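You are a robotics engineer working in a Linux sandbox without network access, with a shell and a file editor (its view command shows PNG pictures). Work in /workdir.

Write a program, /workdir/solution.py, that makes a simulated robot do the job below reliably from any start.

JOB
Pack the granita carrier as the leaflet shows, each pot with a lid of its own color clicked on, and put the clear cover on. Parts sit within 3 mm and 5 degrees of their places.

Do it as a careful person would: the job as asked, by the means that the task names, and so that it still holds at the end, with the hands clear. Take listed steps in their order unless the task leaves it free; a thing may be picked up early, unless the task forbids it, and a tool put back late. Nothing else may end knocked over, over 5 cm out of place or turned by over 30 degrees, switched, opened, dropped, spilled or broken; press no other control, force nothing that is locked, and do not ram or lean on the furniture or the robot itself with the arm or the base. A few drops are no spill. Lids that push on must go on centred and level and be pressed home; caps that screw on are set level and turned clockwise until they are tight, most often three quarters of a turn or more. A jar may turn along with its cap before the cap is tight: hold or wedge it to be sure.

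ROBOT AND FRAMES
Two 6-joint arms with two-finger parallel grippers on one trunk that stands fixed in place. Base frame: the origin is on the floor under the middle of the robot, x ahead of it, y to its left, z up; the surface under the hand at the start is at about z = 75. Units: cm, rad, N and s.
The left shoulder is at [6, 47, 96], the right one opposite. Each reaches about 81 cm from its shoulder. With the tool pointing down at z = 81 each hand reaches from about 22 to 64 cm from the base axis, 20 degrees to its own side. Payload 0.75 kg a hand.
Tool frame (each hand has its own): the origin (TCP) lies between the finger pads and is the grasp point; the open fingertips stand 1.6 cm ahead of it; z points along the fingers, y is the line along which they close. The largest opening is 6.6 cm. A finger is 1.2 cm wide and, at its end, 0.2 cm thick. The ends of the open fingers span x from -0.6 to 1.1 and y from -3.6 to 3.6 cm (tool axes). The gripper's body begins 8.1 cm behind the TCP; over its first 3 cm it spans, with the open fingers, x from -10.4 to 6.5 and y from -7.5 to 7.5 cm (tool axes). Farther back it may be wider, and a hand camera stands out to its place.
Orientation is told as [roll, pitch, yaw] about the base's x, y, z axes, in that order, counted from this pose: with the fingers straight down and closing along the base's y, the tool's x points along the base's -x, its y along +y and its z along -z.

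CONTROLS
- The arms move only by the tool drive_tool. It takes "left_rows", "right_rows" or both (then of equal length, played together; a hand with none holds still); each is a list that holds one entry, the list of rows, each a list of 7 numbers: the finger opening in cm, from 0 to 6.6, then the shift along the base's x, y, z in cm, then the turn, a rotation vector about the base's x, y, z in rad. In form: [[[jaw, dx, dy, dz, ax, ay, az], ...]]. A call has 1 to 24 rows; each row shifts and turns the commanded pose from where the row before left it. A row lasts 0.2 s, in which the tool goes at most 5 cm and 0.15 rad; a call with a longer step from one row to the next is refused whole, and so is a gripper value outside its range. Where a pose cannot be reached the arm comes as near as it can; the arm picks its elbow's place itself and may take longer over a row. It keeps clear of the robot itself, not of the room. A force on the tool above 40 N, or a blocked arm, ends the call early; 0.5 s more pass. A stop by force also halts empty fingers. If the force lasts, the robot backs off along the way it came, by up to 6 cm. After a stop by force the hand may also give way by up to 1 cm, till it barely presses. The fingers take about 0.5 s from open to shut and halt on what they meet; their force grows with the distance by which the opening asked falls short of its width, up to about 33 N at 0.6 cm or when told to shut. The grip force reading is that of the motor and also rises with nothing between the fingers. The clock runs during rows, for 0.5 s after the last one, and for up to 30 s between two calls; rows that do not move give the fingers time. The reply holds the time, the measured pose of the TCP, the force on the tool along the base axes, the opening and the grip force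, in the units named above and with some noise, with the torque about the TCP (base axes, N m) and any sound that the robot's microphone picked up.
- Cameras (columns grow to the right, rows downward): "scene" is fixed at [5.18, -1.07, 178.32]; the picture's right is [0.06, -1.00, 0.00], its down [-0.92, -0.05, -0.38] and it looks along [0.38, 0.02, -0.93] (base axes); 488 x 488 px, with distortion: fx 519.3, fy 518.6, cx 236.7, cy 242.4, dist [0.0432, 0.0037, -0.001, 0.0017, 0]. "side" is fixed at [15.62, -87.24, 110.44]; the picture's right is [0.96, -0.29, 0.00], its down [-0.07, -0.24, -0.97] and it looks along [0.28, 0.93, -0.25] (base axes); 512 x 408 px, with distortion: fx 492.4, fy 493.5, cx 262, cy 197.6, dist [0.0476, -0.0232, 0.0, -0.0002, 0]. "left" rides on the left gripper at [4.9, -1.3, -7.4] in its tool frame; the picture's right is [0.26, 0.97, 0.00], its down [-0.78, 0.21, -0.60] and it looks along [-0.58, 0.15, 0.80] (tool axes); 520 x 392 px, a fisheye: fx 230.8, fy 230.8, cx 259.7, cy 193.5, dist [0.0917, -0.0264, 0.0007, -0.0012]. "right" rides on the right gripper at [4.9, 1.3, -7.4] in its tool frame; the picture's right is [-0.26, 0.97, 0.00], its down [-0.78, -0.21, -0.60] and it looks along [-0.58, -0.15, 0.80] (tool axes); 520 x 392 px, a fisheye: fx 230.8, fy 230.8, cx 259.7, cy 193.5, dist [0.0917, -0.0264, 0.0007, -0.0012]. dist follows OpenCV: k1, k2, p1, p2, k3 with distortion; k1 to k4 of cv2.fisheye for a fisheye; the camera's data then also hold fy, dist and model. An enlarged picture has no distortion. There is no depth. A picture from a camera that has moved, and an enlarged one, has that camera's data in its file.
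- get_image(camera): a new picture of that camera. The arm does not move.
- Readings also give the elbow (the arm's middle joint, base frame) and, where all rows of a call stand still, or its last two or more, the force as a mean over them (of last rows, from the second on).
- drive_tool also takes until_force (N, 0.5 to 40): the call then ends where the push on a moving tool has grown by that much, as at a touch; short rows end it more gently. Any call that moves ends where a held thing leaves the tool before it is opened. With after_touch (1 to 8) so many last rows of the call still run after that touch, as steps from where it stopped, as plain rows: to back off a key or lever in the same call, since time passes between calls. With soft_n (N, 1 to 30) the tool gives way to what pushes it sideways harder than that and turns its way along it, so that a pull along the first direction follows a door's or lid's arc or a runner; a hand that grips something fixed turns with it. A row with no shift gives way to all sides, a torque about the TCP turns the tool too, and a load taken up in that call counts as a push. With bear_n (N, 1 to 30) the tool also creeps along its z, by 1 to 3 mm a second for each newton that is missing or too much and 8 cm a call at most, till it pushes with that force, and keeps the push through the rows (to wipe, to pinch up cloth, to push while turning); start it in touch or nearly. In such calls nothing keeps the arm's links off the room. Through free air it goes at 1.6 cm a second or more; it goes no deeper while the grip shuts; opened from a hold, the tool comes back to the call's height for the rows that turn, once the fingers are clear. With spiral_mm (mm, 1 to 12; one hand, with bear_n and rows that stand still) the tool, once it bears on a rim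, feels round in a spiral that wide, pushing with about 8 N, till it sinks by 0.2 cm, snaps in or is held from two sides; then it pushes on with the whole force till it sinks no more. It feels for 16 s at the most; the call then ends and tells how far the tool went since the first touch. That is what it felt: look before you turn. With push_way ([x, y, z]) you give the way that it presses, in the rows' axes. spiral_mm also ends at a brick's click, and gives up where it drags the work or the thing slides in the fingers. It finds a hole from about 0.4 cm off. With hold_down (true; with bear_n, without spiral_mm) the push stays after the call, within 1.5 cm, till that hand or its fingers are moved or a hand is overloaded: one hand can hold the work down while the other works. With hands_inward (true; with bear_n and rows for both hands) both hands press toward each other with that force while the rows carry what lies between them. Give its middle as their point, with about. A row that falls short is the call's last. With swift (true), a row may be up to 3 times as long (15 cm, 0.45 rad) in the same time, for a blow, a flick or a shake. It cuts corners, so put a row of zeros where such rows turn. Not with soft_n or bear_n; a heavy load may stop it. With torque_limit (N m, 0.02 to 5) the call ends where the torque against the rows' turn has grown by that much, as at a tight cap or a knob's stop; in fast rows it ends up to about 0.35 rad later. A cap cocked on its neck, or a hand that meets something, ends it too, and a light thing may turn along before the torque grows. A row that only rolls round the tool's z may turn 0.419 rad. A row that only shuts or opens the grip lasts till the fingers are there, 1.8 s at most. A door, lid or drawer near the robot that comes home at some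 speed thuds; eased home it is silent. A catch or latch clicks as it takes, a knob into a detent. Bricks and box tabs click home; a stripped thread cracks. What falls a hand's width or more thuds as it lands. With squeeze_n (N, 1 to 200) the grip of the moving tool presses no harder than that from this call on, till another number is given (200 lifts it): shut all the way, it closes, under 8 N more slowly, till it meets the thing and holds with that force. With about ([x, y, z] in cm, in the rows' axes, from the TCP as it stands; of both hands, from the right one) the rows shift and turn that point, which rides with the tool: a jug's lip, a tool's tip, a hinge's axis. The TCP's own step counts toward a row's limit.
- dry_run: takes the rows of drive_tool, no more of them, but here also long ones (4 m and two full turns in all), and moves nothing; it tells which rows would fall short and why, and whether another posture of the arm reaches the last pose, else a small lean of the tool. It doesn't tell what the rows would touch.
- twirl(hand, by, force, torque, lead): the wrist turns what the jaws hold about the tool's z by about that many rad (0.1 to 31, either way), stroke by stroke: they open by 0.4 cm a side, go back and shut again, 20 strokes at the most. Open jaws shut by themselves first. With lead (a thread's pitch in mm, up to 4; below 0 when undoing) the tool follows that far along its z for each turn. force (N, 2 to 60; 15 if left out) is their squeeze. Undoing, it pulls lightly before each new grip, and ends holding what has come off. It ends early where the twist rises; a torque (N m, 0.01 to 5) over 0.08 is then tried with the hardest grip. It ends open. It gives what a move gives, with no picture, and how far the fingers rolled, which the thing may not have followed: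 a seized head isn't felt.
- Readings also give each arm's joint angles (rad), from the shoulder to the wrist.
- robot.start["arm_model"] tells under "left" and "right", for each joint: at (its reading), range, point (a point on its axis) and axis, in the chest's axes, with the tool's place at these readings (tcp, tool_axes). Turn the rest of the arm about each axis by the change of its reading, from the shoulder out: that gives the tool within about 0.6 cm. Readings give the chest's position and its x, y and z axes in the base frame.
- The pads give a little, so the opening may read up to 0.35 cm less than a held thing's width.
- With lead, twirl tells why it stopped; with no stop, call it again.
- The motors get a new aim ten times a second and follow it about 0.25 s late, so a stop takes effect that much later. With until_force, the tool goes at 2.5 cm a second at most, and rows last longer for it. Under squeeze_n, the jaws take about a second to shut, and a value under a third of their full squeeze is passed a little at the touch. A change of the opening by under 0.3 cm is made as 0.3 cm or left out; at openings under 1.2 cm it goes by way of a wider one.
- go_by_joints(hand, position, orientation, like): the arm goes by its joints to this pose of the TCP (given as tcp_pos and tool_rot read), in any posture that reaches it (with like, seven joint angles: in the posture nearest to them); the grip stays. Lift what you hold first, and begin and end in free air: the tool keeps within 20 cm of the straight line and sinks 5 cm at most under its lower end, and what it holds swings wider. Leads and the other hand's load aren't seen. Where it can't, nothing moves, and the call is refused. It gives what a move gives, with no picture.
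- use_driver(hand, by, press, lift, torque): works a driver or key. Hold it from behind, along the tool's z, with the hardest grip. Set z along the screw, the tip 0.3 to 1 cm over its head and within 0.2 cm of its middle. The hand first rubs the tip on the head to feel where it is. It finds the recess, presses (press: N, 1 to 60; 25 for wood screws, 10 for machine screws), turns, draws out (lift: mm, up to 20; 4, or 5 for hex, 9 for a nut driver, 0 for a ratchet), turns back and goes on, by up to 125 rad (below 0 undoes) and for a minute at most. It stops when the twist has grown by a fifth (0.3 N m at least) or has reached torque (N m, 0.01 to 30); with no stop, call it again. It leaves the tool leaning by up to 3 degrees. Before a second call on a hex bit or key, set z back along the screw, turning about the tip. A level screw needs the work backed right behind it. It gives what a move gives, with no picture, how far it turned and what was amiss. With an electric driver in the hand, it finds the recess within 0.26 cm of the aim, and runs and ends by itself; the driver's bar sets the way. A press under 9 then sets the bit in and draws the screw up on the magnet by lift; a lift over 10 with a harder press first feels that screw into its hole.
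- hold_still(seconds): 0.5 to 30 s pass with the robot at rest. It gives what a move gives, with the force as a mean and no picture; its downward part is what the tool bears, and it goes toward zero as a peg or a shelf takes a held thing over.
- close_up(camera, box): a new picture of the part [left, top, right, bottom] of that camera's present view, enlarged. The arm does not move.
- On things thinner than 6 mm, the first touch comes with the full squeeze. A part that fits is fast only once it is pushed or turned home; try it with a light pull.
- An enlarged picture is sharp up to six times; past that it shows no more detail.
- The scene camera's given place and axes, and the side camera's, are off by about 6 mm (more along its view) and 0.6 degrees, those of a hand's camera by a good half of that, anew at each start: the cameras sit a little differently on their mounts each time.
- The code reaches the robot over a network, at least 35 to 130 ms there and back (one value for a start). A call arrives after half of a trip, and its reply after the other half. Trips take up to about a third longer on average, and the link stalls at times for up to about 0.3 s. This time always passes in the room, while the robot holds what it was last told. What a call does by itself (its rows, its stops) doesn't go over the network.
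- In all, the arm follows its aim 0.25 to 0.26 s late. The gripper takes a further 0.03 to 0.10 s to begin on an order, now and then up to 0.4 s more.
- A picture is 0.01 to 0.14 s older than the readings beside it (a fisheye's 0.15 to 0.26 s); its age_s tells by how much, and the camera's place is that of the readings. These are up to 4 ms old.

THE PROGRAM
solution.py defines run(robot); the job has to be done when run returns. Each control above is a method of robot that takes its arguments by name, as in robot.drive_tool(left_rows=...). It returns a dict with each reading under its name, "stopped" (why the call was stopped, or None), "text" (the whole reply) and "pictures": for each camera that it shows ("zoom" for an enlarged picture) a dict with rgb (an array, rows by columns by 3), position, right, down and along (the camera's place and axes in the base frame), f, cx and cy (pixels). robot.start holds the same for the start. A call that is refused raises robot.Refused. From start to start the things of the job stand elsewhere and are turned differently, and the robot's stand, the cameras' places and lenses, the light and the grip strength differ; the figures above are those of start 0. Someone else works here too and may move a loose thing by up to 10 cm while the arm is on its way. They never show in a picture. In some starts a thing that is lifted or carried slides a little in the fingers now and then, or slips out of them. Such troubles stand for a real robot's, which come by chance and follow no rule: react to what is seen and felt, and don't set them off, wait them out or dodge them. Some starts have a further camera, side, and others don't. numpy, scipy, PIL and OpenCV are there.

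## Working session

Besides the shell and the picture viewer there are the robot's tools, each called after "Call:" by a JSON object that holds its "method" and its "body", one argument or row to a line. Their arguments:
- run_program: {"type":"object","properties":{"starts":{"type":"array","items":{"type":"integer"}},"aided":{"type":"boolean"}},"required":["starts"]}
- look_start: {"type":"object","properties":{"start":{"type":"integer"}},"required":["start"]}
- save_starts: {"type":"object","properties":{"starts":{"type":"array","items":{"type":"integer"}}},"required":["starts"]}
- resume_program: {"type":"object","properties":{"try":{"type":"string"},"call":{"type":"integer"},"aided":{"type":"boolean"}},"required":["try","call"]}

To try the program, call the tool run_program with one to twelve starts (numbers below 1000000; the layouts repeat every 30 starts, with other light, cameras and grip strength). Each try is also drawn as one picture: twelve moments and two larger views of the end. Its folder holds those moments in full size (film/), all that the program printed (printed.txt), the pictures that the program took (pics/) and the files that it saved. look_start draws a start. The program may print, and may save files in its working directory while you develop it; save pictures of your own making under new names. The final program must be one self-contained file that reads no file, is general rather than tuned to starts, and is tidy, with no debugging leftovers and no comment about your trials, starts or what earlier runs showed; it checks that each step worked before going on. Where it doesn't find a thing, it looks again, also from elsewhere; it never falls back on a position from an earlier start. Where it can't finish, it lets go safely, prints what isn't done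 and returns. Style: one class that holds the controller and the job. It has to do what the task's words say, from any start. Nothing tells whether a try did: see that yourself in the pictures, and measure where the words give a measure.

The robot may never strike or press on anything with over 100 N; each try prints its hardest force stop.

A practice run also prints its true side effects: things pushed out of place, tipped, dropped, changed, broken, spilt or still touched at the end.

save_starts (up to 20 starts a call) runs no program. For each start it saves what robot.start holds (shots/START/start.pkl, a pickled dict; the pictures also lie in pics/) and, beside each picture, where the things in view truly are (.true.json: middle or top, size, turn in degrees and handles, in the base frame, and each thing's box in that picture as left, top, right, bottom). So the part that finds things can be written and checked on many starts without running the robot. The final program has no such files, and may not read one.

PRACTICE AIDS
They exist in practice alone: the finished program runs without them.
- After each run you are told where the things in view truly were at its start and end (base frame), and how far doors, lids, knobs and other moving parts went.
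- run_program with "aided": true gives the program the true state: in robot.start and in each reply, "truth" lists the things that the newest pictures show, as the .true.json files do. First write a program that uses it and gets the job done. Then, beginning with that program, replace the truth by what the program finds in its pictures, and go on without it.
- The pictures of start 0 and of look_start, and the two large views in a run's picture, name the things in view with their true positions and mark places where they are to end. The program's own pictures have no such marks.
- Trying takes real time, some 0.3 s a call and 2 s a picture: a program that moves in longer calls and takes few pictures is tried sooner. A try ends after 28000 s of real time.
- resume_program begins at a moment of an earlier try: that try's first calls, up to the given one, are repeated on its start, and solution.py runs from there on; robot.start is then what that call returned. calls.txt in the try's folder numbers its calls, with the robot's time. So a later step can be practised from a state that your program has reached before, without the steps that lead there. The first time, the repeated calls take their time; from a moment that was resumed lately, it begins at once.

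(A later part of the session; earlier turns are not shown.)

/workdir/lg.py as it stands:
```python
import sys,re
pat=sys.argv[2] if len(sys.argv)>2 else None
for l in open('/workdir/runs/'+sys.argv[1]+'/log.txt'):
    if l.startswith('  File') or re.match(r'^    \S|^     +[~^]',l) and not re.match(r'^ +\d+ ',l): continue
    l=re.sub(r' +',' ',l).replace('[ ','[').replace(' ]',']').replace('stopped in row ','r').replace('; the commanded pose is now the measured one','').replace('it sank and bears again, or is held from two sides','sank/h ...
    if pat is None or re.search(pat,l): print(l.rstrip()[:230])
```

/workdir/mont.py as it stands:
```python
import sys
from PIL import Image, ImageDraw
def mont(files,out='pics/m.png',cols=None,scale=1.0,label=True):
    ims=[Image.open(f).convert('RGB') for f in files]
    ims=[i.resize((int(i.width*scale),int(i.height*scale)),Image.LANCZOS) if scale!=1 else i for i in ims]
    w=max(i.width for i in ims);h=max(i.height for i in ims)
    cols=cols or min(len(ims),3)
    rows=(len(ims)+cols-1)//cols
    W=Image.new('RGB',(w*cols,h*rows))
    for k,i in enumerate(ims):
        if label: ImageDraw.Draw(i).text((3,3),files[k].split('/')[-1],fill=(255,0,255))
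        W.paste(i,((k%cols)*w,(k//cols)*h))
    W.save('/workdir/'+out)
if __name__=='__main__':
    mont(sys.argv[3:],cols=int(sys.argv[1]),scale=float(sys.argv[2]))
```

```bash
cd /workdir && python3 lg.py 022_start5 | grep -B1 FAILED | grep obs | cut -c1-200; python3 lg.py 022_start0 | sed -n '/^ 145 down/,/^ 243/p' | cut -c1-200
```

```text
 70 obs [1] share [0.84 0.33] n [105 26] fix [0.11 0.13 0.04 0.3 0.2 -0.] rack [2. -1.73 0. 0. -0. 0.15] long [-1.1 0.24 -0. -0.64 -0. -0.24] w 2.39
 153 obs [19] share [0.89 0.98] n [165 55] fix [0.03 -0.27 2.3 0.09 0.2 -0.02] rack [-4.35 -0.51 -0. 0. 0. -0.05] short [-3.69 -0.06 -0. 0.62 -0. 0.11] w 2.37
 161 obs [21] share [0.88 0.94] n [163 51] fix [0.03 -0. 2.51 0. 0.09 -0.] rack [-0.03 -0.49 -0. 0. 0. 0.19] short [-0.04 0.06 0. 0.17 -0. -0.04] w 2.37
 387 obs [67] share [0.04] n [2] fix [-0.29 -0.53 -0.26 -0.02 0.01 -0.] pot [-1.86 9.45 -0. -0. -0. -0.] w 6.59
 521 obs [90] share [0.95] n [41] fix [0.14 0.06 1.26 0.07 0.05 -0.] pot [0.58 -2.43 -0. 0. -0. 0.] w 6.59
 529 obs [91] share [0.98] n [47] fix [-0.01 0.01 1.27 0.03 0.04 -0.01] pot [0.1 0.11 -0. 0. -0. 0.] w 6.59
 537 obs [92] share [0.96] n [43] fix [0. 0.01 1.27 0.04 0.06 0.] pot [0.08 -0.09 -0. 0. -0. -0.] w 6.59
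 145 down [1.37 -1.25 -0.9 -0.22 -0.7 -0.73] [-9.5 -15.4 6.9]
 148 obs [15] share [0.73 0.83] n [19 212] fix [1.33 -1.52 -0.22 0.14 -0. 0.18] short [-0.31 -0.61 7.15 0.08 -1.66 0.08] w 0.99
 149 obs [16] share [0.59 0.84] n [16 218] fix [0.69 -0.97 0.04 0.21 -0. 0.29] short [0.3 -0.19 5.36 -0.21 3.05 0.08] w 0.99
 149 RESULT [0.61 -0.31 7.15 1.66 0.08 0.08]
 149 PACK short divider None call 149 t 213
 149 leg short divider left 30.00 1.11 [52.48 -1.88 76.]
 154 obs [17] share [0.9 0.91] n [87 32] fix [-0.11 0.09 2.41 -0.11 -0.2 0.01] rack [1.4 1.8 -0. -0. 0. -0.62] short [0.28 -0.09 -0. 0.32 -0. -0.03] w 2.39
 156 obs [18] share [0.74 0.93] n [84 28] fix [0.01 0. 2.27 -0.2 -0.1 -0.] rack [0.03 -0.09 -0. -0. 0. -0.01] short [0.31 -0.04 0. -0.17 0. -0.07] w 2.39
 161 gripped [0.14 0.04 0.01] 0.27
 165 obs [19, 20] share [0.81 0.86] n [21 582] fix [1.05 -0.4 2.08 -0.26 0.1 0.13] short [1.72 -0.24 -0.32 0.13 1.35 -0.24] carri [-0.32 -0.25 -0. 0. 0. -0.17] w 0.27
 168 obs [21, 22] share [0.97 0.82] n [28 511] fix [0.67 -0. 0.51 -0.07 0.06 0.12] short [-0.38 0.07 -0.39 -0.11 0.04 0.1] carri [-0.05 0. -0. -0. 0. -0.] w 0.27
 171 aligned [0.04 0.49 35.41 -1.03 -0.82 0.89]
 182 down [1.17 -0.35 22.71 -1.72 -2.07 0.92] [1.1 -1.8 4.1]
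 186 obs [23, 24] share [0.72 0.85] n [21 580] fix [1.18 0.31 0.45 -0.15 0.12 0.08] short [1.41 0.27 0.09 0.02 -1.2 0.18] carri [0.01 -0.01 0. 0. 0. -0.] w 0.27
 188 aligned [-0.21 -0.15 35.86 0.39 0.32 0.25]
 199 down [0.74 0.33 19.94 -0.23 -0.65 1.] [0.6 -0.5 7.7]
 203 obs [25, 26] share [0.83 0.86] n [20 590] fix [1.11 0.09 0.67 -0.18 0.13 0.21] short [1.08 0.09 0.97 -0.1 -1.94 0.32] carri [-0.09 -0.22 -0. 0. 0. 0.03] w 0.27
 210 aligned [0.36 -0.3 34.69 -0.46 -0.04 0.6]
 223 down [1.89 0.49 11.62 -1.05 -1.54 1.04] [5.9 -7.2 7.6]
 227 obs [27, 28] share [0.92 0.85] n [22 572] fix [0.75 -0.16 0.23 -0.08 0.21 0.15] short [0.64 -0.06 0.04 -0.17 -0.92 -0.26] carri [-1.16 -2. -0. 0. 0. 0.26] w 0.27
 231 aligned [-0.08 0.05 33.85 -0.01 0.18 0.65]
 242 down [1.31 -0. 12.95 -0.88 -1.02 1.03] [2.7 -2.3 7.5]
 243 FAILED the short divider did not go down
```

```bash
cd /workdir && python3 mont.py 4 0.9 runs/022_start0/dbg/0{15,17,21,22}.jpg runs/022_start5/dbg/0{01,19,67,90}.jpg
```

```text
(no output)
```

View /workdir/pics/m.png

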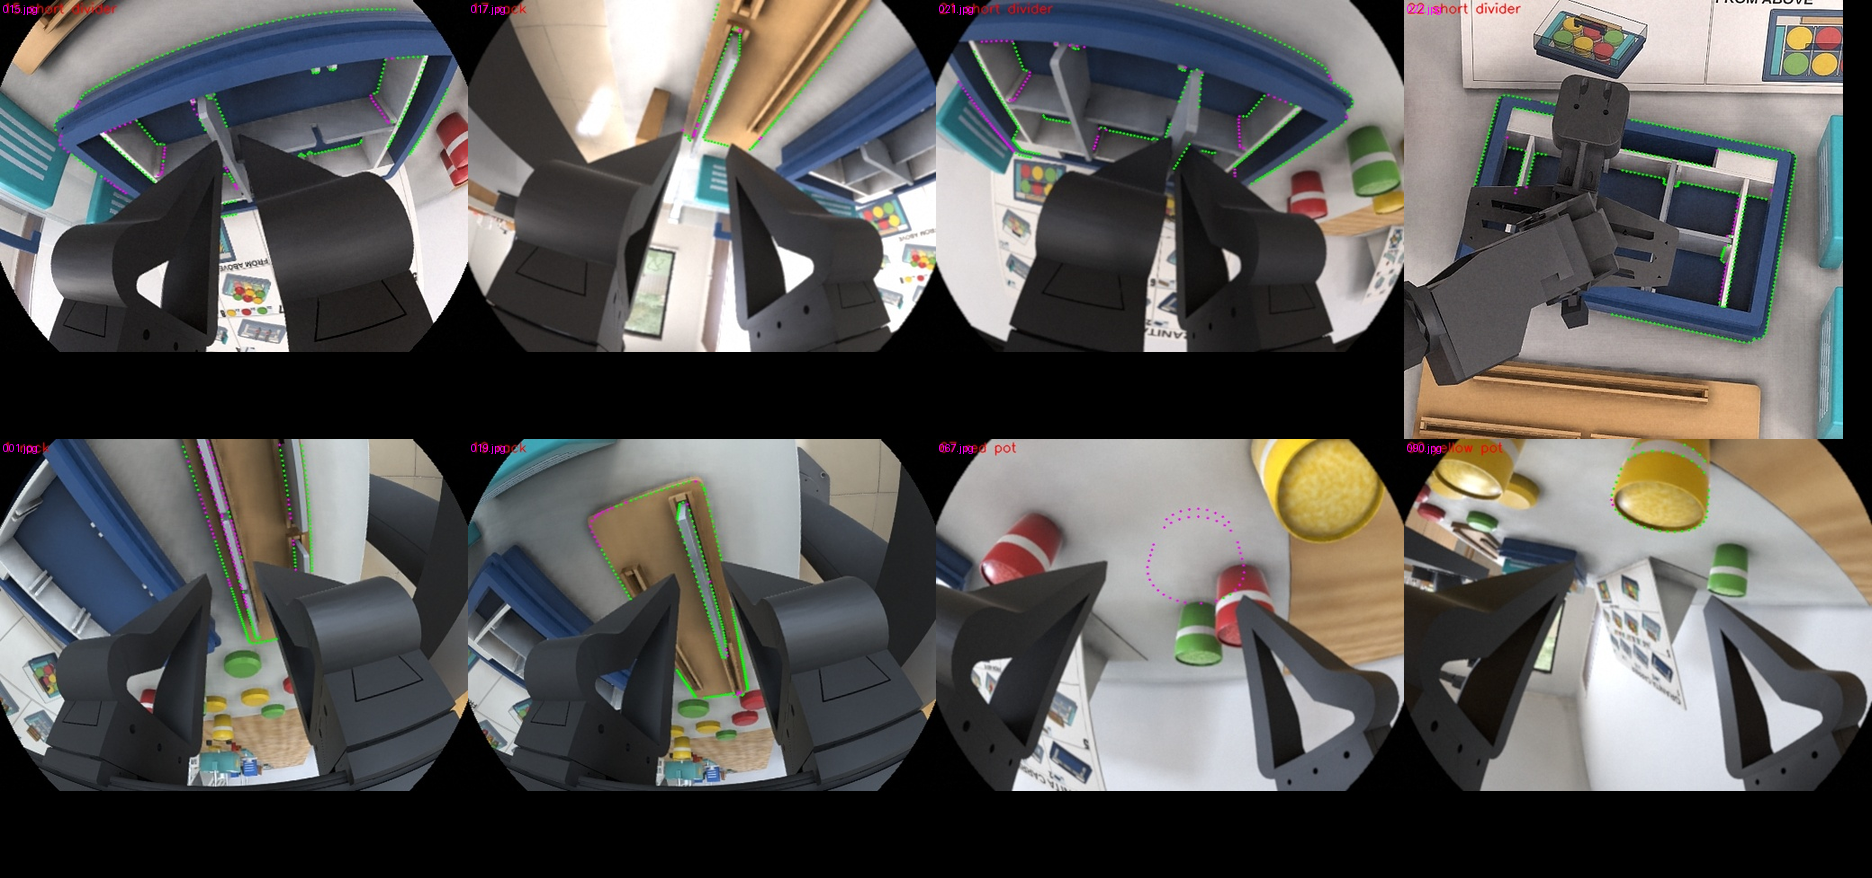

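```bash
cd /workdir && ls && wc -l src/*.py && cat src/a_geometry.py src/b_shapes.py src/c_things.py
```

```text
__pycache__
dev.py
devrun.py
edit.py
kin0.py
lg.py
lib.py
models0.py
mont.py
o1.txt
o2.txt
pics
plot.py
poses.pkl
res.sh
runs
shots
show.py
solution.py
src
src_v1
start0
stub.py
t1.py
t10.py
t11.py
t12.py
t13.py
t14.py
t15.py
t16.py
t17.py
t18.py
t19.py
t2.py
t20.py
t21.py
t22.py
t3.py
t4.py
t5.py
t6.py
t7.py
t8.py
t9.py
truths.py
   98 src/a_geometry.py
  122 src/b_shapes.py
  229 src/c_things.py
  174 src/d_vision.py
  116 src/e_search.py
   89 src/f_paths.py
  185 src/g_control.py
  171 src/h_looking.py
  101 src/i_planning.py
  169 src/j_handling.py
   68 src/k_job.py
 1522 total
import functools
import itertools
from types import SimpleNamespace as Record

import cv2
import numpy as np
from scipy.ndimage import gaussian_filter1d
from scipy.optimize import least_squares
from scipy.spatial import ConvexHull
from scipy.spatial.transform import Rotation

# ----------------------------------------------------------------------------
# Rigid motions (cm, rad); a pose is a 4 x 4 matrix
# ----------------------------------------------------------------------------

DEG = np.pi / 180
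TABLE = 75.0


def pose(shift=(0, 0, 0), turn=(0, 0, 0)):
    T = np.eye(4)
    T[:3, :3] = cv2.Rodrigues(np.array(turn, float))[0]
    T[:3, 3] = shift
    return T


def planar(x, y, z, yaw=0.0):
    return pose((x, y, z), (0, 0, yaw))


def inverse(T):
    return np.linalg.inv(T)


def apply(T, points):
    return np.asarray(points, float) @ T[:3, :3].T + T[:3, 3]


def turn_of(T):
    return Rotation.from_matrix(T[:3, :3]).as_rotvec()


def twist(T):
    return np.r_[T[:3, 3], turn_of(T)]


def gap(A, B):
    """Shift and turn, in the outer frame, that lead from pose A to pose B."""
    return np.r_[B[:3, 3] - A[:3, 3], turn_of(B @ inverse(A))]


def nudged(T, step):
    """Pose T after a shift and a turn about its own origin, given in the outer frame."""
    out = pose(turn=step[3:]) @ T
    out[:3, 3] = T[:3, 3] + step[:3]
    return out


def raised(T, height):
    return pose((0, 0, height)) @ T


def yaw_of(T):
    return np.arctan2(T[1, 0], T[0, 0])


def tilt_of(T):
    return np.arccos(np.clip(T[2, 2], -1, 1))


def wrapped(angle, period=2 * np.pi):
    return (angle + period / 2) % period - period / 2


def norm(v):
    return np.linalg.norm(v, axis=-1)


def spread(shift, turn):
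    """Six standard deviations from a shift (cm) and a turn (degrees), each one or three values."""
    return np.r_[np.broadcast_to(shift, 3), np.broadcast_to(turn, 3) * DEG]


def frame(T, parent=None, **more):
    return Record(T=T, parent=parent, **more)


def chain(node):
    return [] if node is None else [node] + chain(node.parent)


def among(node, nodes):
    return any(node is other for other in nodes)


def world(node):
    return node.T if node.parent is None else world(node.parent) @ node.T


# ----------------------------------------------------------------------------
# Shapes: every thing is a list of coloured convex solids
# ----------------------------------------------------------------------------

PAINT = dict(table=(185, 185, 185), white=(225, 225, 222), grey=(150, 155, 165), black=(50, 50, 52),
             blue=(52, 78, 122), teal=(62, 165, 175), wood=(170, 130, 86),
             red=(185, 52, 57), green=(97, 160, 68), yellow=(215, 170, 42))
PAINTS = list(PAINT)
FIRST_HUE = PAINTS.index("blue")
FLAVOURS = ("red", "green", "yellow")
LOG_PAINT = np.log(np.array(list(PAINT.values())) + 12.0)


def solid(paint, corners, pitch=0.35):
    """A convex solid with its face planes and with points spaced along its edges."""
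    hull = ConvexHull(np.array(corners, float))
    points, tangents, faces = [], [], []
    for face, (triangle, others) in enumerate(zip(hull.simplices, hull.neighbors)):
        for k, other in enumerate(others):
            normals = hull.equations[[face, other], :3]
            if other > face and normals[0] @ normals[1] < 0.99995:
                a, b = hull.points[np.delete(triangle, k)]
                count = max(1, round(norm(b - a) / pitch))
                points += list(a + np.outer((np.arange(count) + 0.5) / count, b - a))
                tangents += [(b - a) / norm(b - a)] * count
                faces += [normals] * count
    vertices = hull.points[hull.vertices]
    low, high = vertices.min(0), vertices.max(0)
    distinct = np.unique(hull.equations.round(4) + 0.0, axis=0, return_index=True)[1]
    return Record(paint=PAINTS.index(paint), planes=hull.equations[distinct], vertices=vertices,
                  low=low, high=high, middle=(low + high) / 2, radius=norm(vertices - (low + high) / 2).max(),
                  points=np.array(points), tangents=np.array(tangents), faces=np.array(faces))


def block(paint, xs, ys, zs, bevel=(0, 0, 0)):
    """A box whose upper edges across x and y and whose upright edges may be bevelled."""
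    (x0, x1), (y0, y1), (z0, z1), (bx, by, bz) = sorted(xs), sorted(ys), zs, bevel
    corners = []
    for z, dx, dy in ((z0, 0, 0), (z1 - max(bx, by), 0, 0), (z1, bx, by)):
        for (x, sx), (y, sy) in itertools.product(((x0 + dx, 1), (x1 - dx, -1)), ((y0 + dy, 1), (y1 - dy, -1))):
            corners += [(x + sx * bz * a, y + sy * bz * b, z) for a, b in ((0, 1), (0.3, 0.3), (1, 0))]
    return solid(paint, np.unique(np.round(corners, 4), axis=0))


def turned(paint, *rings):
    """A round solid from (radius, height) rings."""
    angles = np.arange(32) * np.pi / 16
    return solid(paint, [(1.003 * r * np.cos(a), 1.003 * r * np.sin(a), z) for r, z in rings for a in angles], 0.45)


def rounded(paint, xs, ys, zs, radius):
    """A box with all edges rounded."""
    ways = np.array([w for w in itertools.product((0, 1), repeat=3) if any(w)], float)
    ways *= 1.03 / norm(ways)[:, None] * np.where(ways.sum(1) == 1, 1 / 1.03, 1)[:, None]
    middle, half = np.mean([xs, ys, zs], 1), np.ptp([xs, ys, zs], axis=1) / 2
    return solid(paint, [middle + np.multiply(signs, half - radius + radius * way)
                         for signs in itertools.product((-1, 1), repeat=3) for way in ways])


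def bounds(solids):
    return np.min([part.low for part in solids], 0), np.max([part.high for part in solids], 0)


def pierces(middle, radius, rays):
    return np.flatnonzero(middle @ middle - np.maximum(rays @ middle, 0) ** 2 < radius ** 2)


def cast(things, origin, rays):
    """Depth, paint and owner of what each ray from the origin meets first."""
    depth = np.full(len(rays), np.inf)
    paint = np.zeros(len(rays), int)
    owner = np.full(len(rays), -1)
    for index, thing in enumerate(things):
        back = inverse(world(thing))
        start, ways = apply(back, origin), rays @ back[:3, :3].T
        low, high = bounds(thing.shape)
        close = pierces((low + high) / 2 - start, norm(high - low) / 2, ways)
        for part in thing.shape if len(close) else ():
            near = close[pierces(part.middle - start, part.radius, ways[close])]
            if not len(near):
                continue
            rate = part.planes[:, :3] @ ways[near].T
            rate[rate == 0] = 1e-12
            cross = -(part.planes[:, :3] @ start + part.planes[:, 3])[:, None] / rate
            enter = np.where(rate < 0, cross, -np.inf).max(0)
            hit = (enter > 0) & (enter < np.where(rate > 0, cross, np.inf).min(0)) & (enter < depth[near])
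            depth[near[hit]], paint[near[hit]], owner[near[hit]] = enter[hit], part.paint, index
    return depth, paint, owner


def clearance(poses, points, things, cap=2.0):
    """For each pose of a cloud of points: how far it keeps from the things, up to cap."""
    poses = np.reshape(poses, (-1, 4, 4))
    cloud = (points @ poses[:, :3, :3].transpose(0, 2, 1) + poses[:, None, :3, 3]).reshape(-1, 3)
    room = np.full(len(cloud), cap)
    for thing in things:
        T, (low, high) = world(thing), bounds(thing.hull)
        corners = apply(T, list(itertools.product(*zip(low, high))))
        near = np.flatnonzero(cloud[:, 2] < corners[:, 2].max() + cap)
        near = near[((cloud[near] > corners.min(0) - cap) & (cloud[near] < corners.max(0) + cap)).all(1)]
        local = apply(inverse(T), cloud[near])
        for part in thing.hull if len(near) else ():
            beyond = norm(np.maximum(np.maximum(part.low - local, local - part.high), 0))
            inner = beyond < cap
            depth = (local[inner] @ part.planes[:, :3].T + part.planes[:, 3]).max(1, initial=-np.inf)
            depth = np.where(beyond[inner] > 0, np.maximum(depth, beyond[inner]), depth)
            room[near[inner]] = np.minimum(room[near[inner]], depth)
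    return room.reshape(len(poses), -1).min(1)


def skin(solids, pitch):
    """Points about a pitch apart on the edges and faces of solids."""
    points = []
    for part in solids:
        for a, b, c in part.vertices[ConvexHull(part.vertices).simplices]:
            count = int(max(norm(a - b), norm(b - c), norm(c - a)) / pitch * 2) + 1
            points += [(i * a + j * b + (count - i - j) * c) / count
                       for i in range(count + 1) for j in range(count + 1 - i)]
    points = np.vstack([part.vertices for part in solids] + [part.points for part in solids] + [points])
    kept = np.unique(np.floor(points / pitch), axis=0, return_index=True)[1]
    return points[kept]


# ----------------------------------------------------------------------------
# The things of the job. Each has its origin in the middle of its foot, x along its length.
# The carrier's y points to its spoon pocket.
# ----------------------------------------------------------------------------

FLOOR, RIM, LEDGE, LID_SEAT = 1.0, 4.2, 3.2, 4.6
CELLS = [(x, y) for y in (1.9, -4.1) for x in (-6.0, 0.0, 6.0)]
RACK_SLOTS = (("long divider", 0, 0), ("short divider", -6.65, -4.84), ("short divider", 6.65, -4.84))
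LEAFLET_LEAN = pose(turn=(60 * DEG, 0, 0))
PANEL, PANEL_SCALE = np.array([10.2, 5.4]), 0.41
SIGNS = (-1, 1)
NOWHERE = pose((0, 0, -500))
STOCK = [("carrier",), ("rack",), ("leaflet",), ("freezer pack",), ("freezer pack",), ("cover",), ("spoon packet",),
         *[(name, colour) for name in ("pot", "lid") for colour in 2 * FLAVOURS]]


def carrier_shape():
    parts = [block("blue", (-11.2, 11.2), (-6.9, 6.9), (0, FLOOR)),
             block("white", (-11.2, 11.2), (4.7, 5.1), (FLOOR, 4.0), (0, 0.05, 0))]
    for s in SIGNS:
        for x, y, heights in ((12.2, 7.85, (0, RIM)), (12.7, 8.4, (2.7, LEDGE))):
            end = ((11.2, y), (x - 0.6, y), (x - 0.18, y - 0.18), (x, y - 0.6))
            parts.append(solid("blue", [(s * a, t * b, z) for t in SIGNS for z in heights for a, b in end]))
            parts.append(block("blue", (-11.2, 11.2), (s * 6.9, s * y), heights))
        parts.append(block("white", (s * 8.8, s * 9.2), (-6.9, 4.7), (FLOOR, 4.0), (0.05, 0, 0)))
        corner = ((11.2, FLOOR), (11.2, 4.0), (6.18, FLOOR), (6.18, 3.8), (6.38, 4.0))
        parts.append(solid("white", [(s * x, y, z) for y in (5.1, 6.9) for x, z in corner]))
        for t in SIGNS:
            rib = t * np.array([0.26, 0.6])
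            parts.append(block("white", (s * 8.8, s * 8.3), rib - 1.1, (FLOOR, 3.8), (0, 0.1, 0)))
            parts += [block("white", rib + 3 * s, ys, (FLOOR, 3.8), (0.1, 0, 0)) for ys in ((4.2, 4.7), (-6.9, -6.4))]
    return parts


def rack_shape():
    parts = [block("wood", (-13.45, 13.45), (-6.25, 1.4), (0, 1.2), (0, 0, 0.6))]
    for name, x, y in RACK_SLOTS:
        reach = 9.4 if name == "long divider" else 6.4
        parts += [block("wood", (x - reach, x + reach), (y + s * 0.28, y + s * 0.65), (1.2, 1.95)) for s in SIGNS]
    return parts


def divider_shape(spans, whole, notched):
    return ([block("grey", (spans[0][0], spans[-1][1]), (-0.2, 0.2), whole)]
            + [block("grey", span, (-0.2, 0.2), notched) for span in spans])


def pot_shape(colour):
    """A pot with its white band. Its glossy foot mirrors the table and shows no clear outline."""
    levels = ((colour, 0, 2.97), ("white", 2.97, 3.76), (colour, 3.76, 5.4))
    parts = [turned(paint, *[(2.11 + 0.24 * z / 5.4, z) for z in heights]) for paint, *heights in levels]
    foot, clear = parts[0], parts[0].points[:, 2] > 2.5
    foot.points, foot.tangents, foot.faces = foot.points[clear], foot.tangents[clear], foot.faces[clear]
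    return parts


def handle_shape():
    return ([rounded("blue", (-4.48, 4.48), (-0.68, 0.68), (7.2, 8.6), 0.3)]
            + [rounded("blue", (s * 3.2, s * 4.42), (-0.61, 0.61), (5.8, 7.7), 0.18) for s in SIGNS])


def on_leaflet(x, y, lift=0.0):
    """The point of the leaflet at which its picture from above shows a place in the carrier."""
    return apply(LEAFLET_LEAN, (*(PANEL + PANEL_SCALE * np.array([x, y])), lift))


def leaflet_shape():
    board = solid("white", apply(LEAFLET_LEAN, list(itertools.product((-21.2, 21.2), (0, 30), (-0.3, 0)))), 1.0)
    return [board, solid("blue", [on_leaflet(*corner) for corner in itertools.product((-12.7, 12.7), (-8.4, 8.4), (0, 0.01))])]


@functools.cache
def kind(name, colour=None):
    """Shape, collision hull and grip data of a kind of thing.

    period: the turn after which it looks the same (0 if round); width: what the fingers close on;
    tips: height down to which the fingers reach; spots: where along its length they may take it;
    squeeze: N; play: how it can lie in its seat.
    """
    def made(shape, hull=None, period=np.pi, **grip):
        hull = hull or [solid("table", np.vstack([part.vertices for part in shape]))]
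        return dict(name=name, colour=colour, shape=shape, hull=hull, period=period,
                    height=bounds(hull)[1][2], points=skin(hull, 1.0), **grip)

    slot, pocket = spread([0.04, 0.04, 0.4], [0.5, 2, 0.2]), spread([0.1, 0.06, 0.4], [1, 2, 0.4])
    if name == "carrier":
        return made(carrier_shape(), carrier_shape(), 2 * np.pi, paint="blue")
    if name == "rack":
        return made(rack_shape(), rack_shape(), 2 * np.pi, paint="wood")
    if name == "leaflet":
        return made(leaflet_shape(), leaflet_shape()[:1], 2 * np.pi, paint="blue")
    if name == "long divider":
        shape = divider_shape(((-8.75, -3.28), (-2.72, 2.72), (3.28, 8.75)), (0, 1.6), (1.6, 3.2))
        return made(shape, paint="grey", width=0.4, tips=1.5, spots=(0, 1.5, 4.7, 6.2), squeeze=33, play=slot)
    if name == "short divider":
        shape = divider_shape(((-5.75, -0.27), (0.27, 5.75)), (1.6, 3.2), (0, 1.6))
        return made(shape, paint="grey", width=0.4, tips=1.7, spots=(-2.6, 1.8, 2.6, 3.4), squeeze=33, play=slot)
    if name == "freezer pack":
        shape = [rounded("teal", (-5.58, 5.58), (-0.89, 0.89), (0, 6.2), 0.28)]
        hull = [block("teal", (-5.6, 5.6), (-0.9, 0.9), (0, 6.2))]
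        return made(shape, hull, paint="teal", width=1.8, tips=4.1, spots=(0, 1.5, 3), squeeze=33, play=pocket)
    if name == "spoon packet":
        shape = [block("wood", (-6, 6), (-0.8, 0.8), (0, 5.6))]
        return made(shape, paint="wood", width=1.6, tips=3.9, spots=(0, 1.5, 3, 4.5), squeeze=20, play=pocket)
    if name == "pot":
        play = spread([0.3, 0.3, 0.05], [0.3, 0.3, 0])
        return made(pot_shape(colour), period=0, paint=colour, width=4.6, tips=3.8, spots=(0,), squeeze=25, play=play)
    if name == "lid":
        shape, play = [turned(colour, (2.67, 0), (2.67, 1.25), (2.1, 1.7))], spread([0.1, 0.1, 0.3], [3, 3, 0])
        return made(shape, period=0, paint=colour, width=5.35, tips=0.3, spots=(0,), squeeze=25, play=play)
    hull = [block("table", (-12.65, 12.65), (-8.3, 8.3), (0, 5.8)), block("blue", (-4.5, 4.5), (-0.7, 0.7), (5.8, 8.6))]
    play = spread([0.15, 0.15, 0.4], [1, 1, 1])
    return made(handle_shape(), hull, paint="blue", width=1.4, tips=7.1, spots=(0, 1, 2), squeeze=33, play=play)


def make_thing(name, colour=None, T=NOWHERE, parent=None):
    return frame(T, parent, lost=parent is None, relayed=False, packed=False, **kind(name, colour))


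def make_seat(T, parent=None, depth=0.0, cost=0.0, home=None, **more):
    """A place for a thing, so deep below the rim that guides it. home is the seat in the carrier that it leads to."""
    return frame(T, parent, depth=depth, cost=cost, home=home, **more)


def openings(thing):
    """How far the fingers open to let go of a thing, and to take it."""
    return [round(min(thing.width + give, 6.6), 1) for give in (0.6, 2.0)]


def mark(thing):
    """The corners, in the base frame, of what is coloured in a thing."""
    low, high = bounds([part for part in thing.shape if PAINTS[part.paint] == thing.paint])
    return apply(world(thing), list(itertools.product(*zip(low, high))))


def is_held(thing):
    return hasattr(thing.parent, "hand")


def label(thing):
    return f"{thing.colour} {thing.name}" if thing.colour else thing.name


# ----------------------------------------------------------------------------
# The gripper, in the tool's frame, and the arm
# ----------------------------------------------------------------------------

PAD = np.array([0.35, 0, 1.3])
HAND_LENGTH, UPPER_ARM, FOREARM = 19.98, np.array([5.955, 0, 30.0]), 30.0
JOINT_AXES = (2, 1, 1, 2, 1, 2)
JOINT_LOW = np.array([-3.05, -1.81, 0.2, -3.05, -1.83, -3.05])
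JOINT_HIGH = np.array([3.05, 1.22, 3.1, 3.05, 2.2, 3.05])


@functools.cache
def finger_tip(s):
    section = ((1.6, (-0.15, 0.86), (0, 0.1)), (-4.6, (-2.35, 2.1), (0.6, 2.85)))
    return [solid("black", [(x, s * y, z) for z, xs, ys in section for x in xs for y in ys], 0.12)]


@functools.cache
def finger_root(s):
    bulge = [(1.7 + 1.3 * np.cos(a), s * y, -4.9 + 1.6 * np.sin(a))
             for a in np.arange(8) * np.pi / 4 for y in (0.45, 3.1)]
    return [solid("black", bulge), block("black", (-2.7, 1.9), (s * 0.4, s * 3.2), (-8.1, -4.5))]


@functools.cache
def hand_body():
    return [block("black", (-2.3, 2.1), (-7.6, 7.6), (-10.8, -8.0)),
            block("black", (-12, -3), (-2.4, 2.4), (-14.2, -9.8)),
            block("black", (-3.3, 3.3), (-3.3, 3.3), (-23, -10.8))]


@functools.cache
def hand_points(opening):
    """Points on the fingers, on the gripper's body and on its camera."""
    camera = block("black", (4.6, 6.7), (-2.4, 2.4), (-9.4, -7.4))
    points = [skin(hand_body(), 2.4), skin([camera], 1.3)]
    for s in SIGNS:
        fine, coarse = skin(finger_tip(s), 0.4), skin(finger_tip(s) + finger_root(s), 1.3)
        points.append(np.r_[fine[fine[:, 2] > -1.0], coarse[coarse[:, 2] <= -1.0]] + (0, s * opening / 2, 0))
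    return np.vstack(points)


@functools.cache
def limb(length):
    return [block("black", (-3.2, 3.2), (-3.6, 3.6), (-3, length + 3))]


def links(shoulder, q):
    """Poses of the six joints and of the tool."""
    origins = (shoulder, (0, 0, 0), UPPER_ARM, (0, 0, FOREARM), (0, 0, 0), (0, 0, 0))
    steps = [pose(origin, np.eye(3)[axis] * angle) for origin, axis, angle in zip(origins, JOINT_AXES, q)]
    return list(itertools.accumulate(steps + [pose((0, 0, HAND_LENGTH))], np.matmul))


def forward(shoulder, q):
    return links(shoulder, q)[-1]


def jacobian(shoulder, q):
    *joints, tool = links(shoulder, q)
    axes = np.array([T[:3, axis] for T, axis in zip(joints, JOINT_AXES)])
    return np.c_[np.cross(axes, [tool[:3, 3] - T[:3, 3] for T in joints]), axes].T


def wrist_of(T):
    return T[..., :3, 3] - HAND_LENGTH * T[..., :3, 2]


def joints_for(shoulder, T):
    """Joint angles, with the elbow up and the wrist bent down, for one tool pose or a stack of them."""
    x, y, z = np.moveaxis(wrist_of(T) - shoulder, -1, 0)
    upper, crank = norm(UPPER_ARM), np.arctan2(UPPER_ARM[0], UPPER_ARM[2])
    bend = np.arccos(np.clip((x * x + y * y + z * z - upper ** 2 - FOREARM ** 2) / (2 * upper * FOREARM), -1, 1))
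    waist = np.arctan2(y, x)
    pitch = np.arctan2(np.hypot(x, y), z) - np.arctan2(FOREARM * np.sin(bend), upper + FOREARM * np.cos(bend))
    forearm = Rotation.from_euler("ZY", np.c_[waist.ravel(), (pitch + bend).ravel()])
    M = forearm.inv().as_matrix().reshape(T[..., :3, :3].shape) @ T[..., :3, :3]
    return np.stack([waist, pitch - crank, bend + crank, np.arctan2(M[..., 1, 2], M[..., 0, 2]),
                     np.arccos(np.clip(M[..., 2, 2], -1, 1)), np.arctan2(M[..., 2, 1], -M[..., 2, 0])], -1)


def leaning(heading, lean):
    """The tool with level jaws, its fingers leaning from straight down toward a heading."""
    return pose(turn=(0, 0, heading)) @ pose(turn=(0, np.pi - lean, 0))
```

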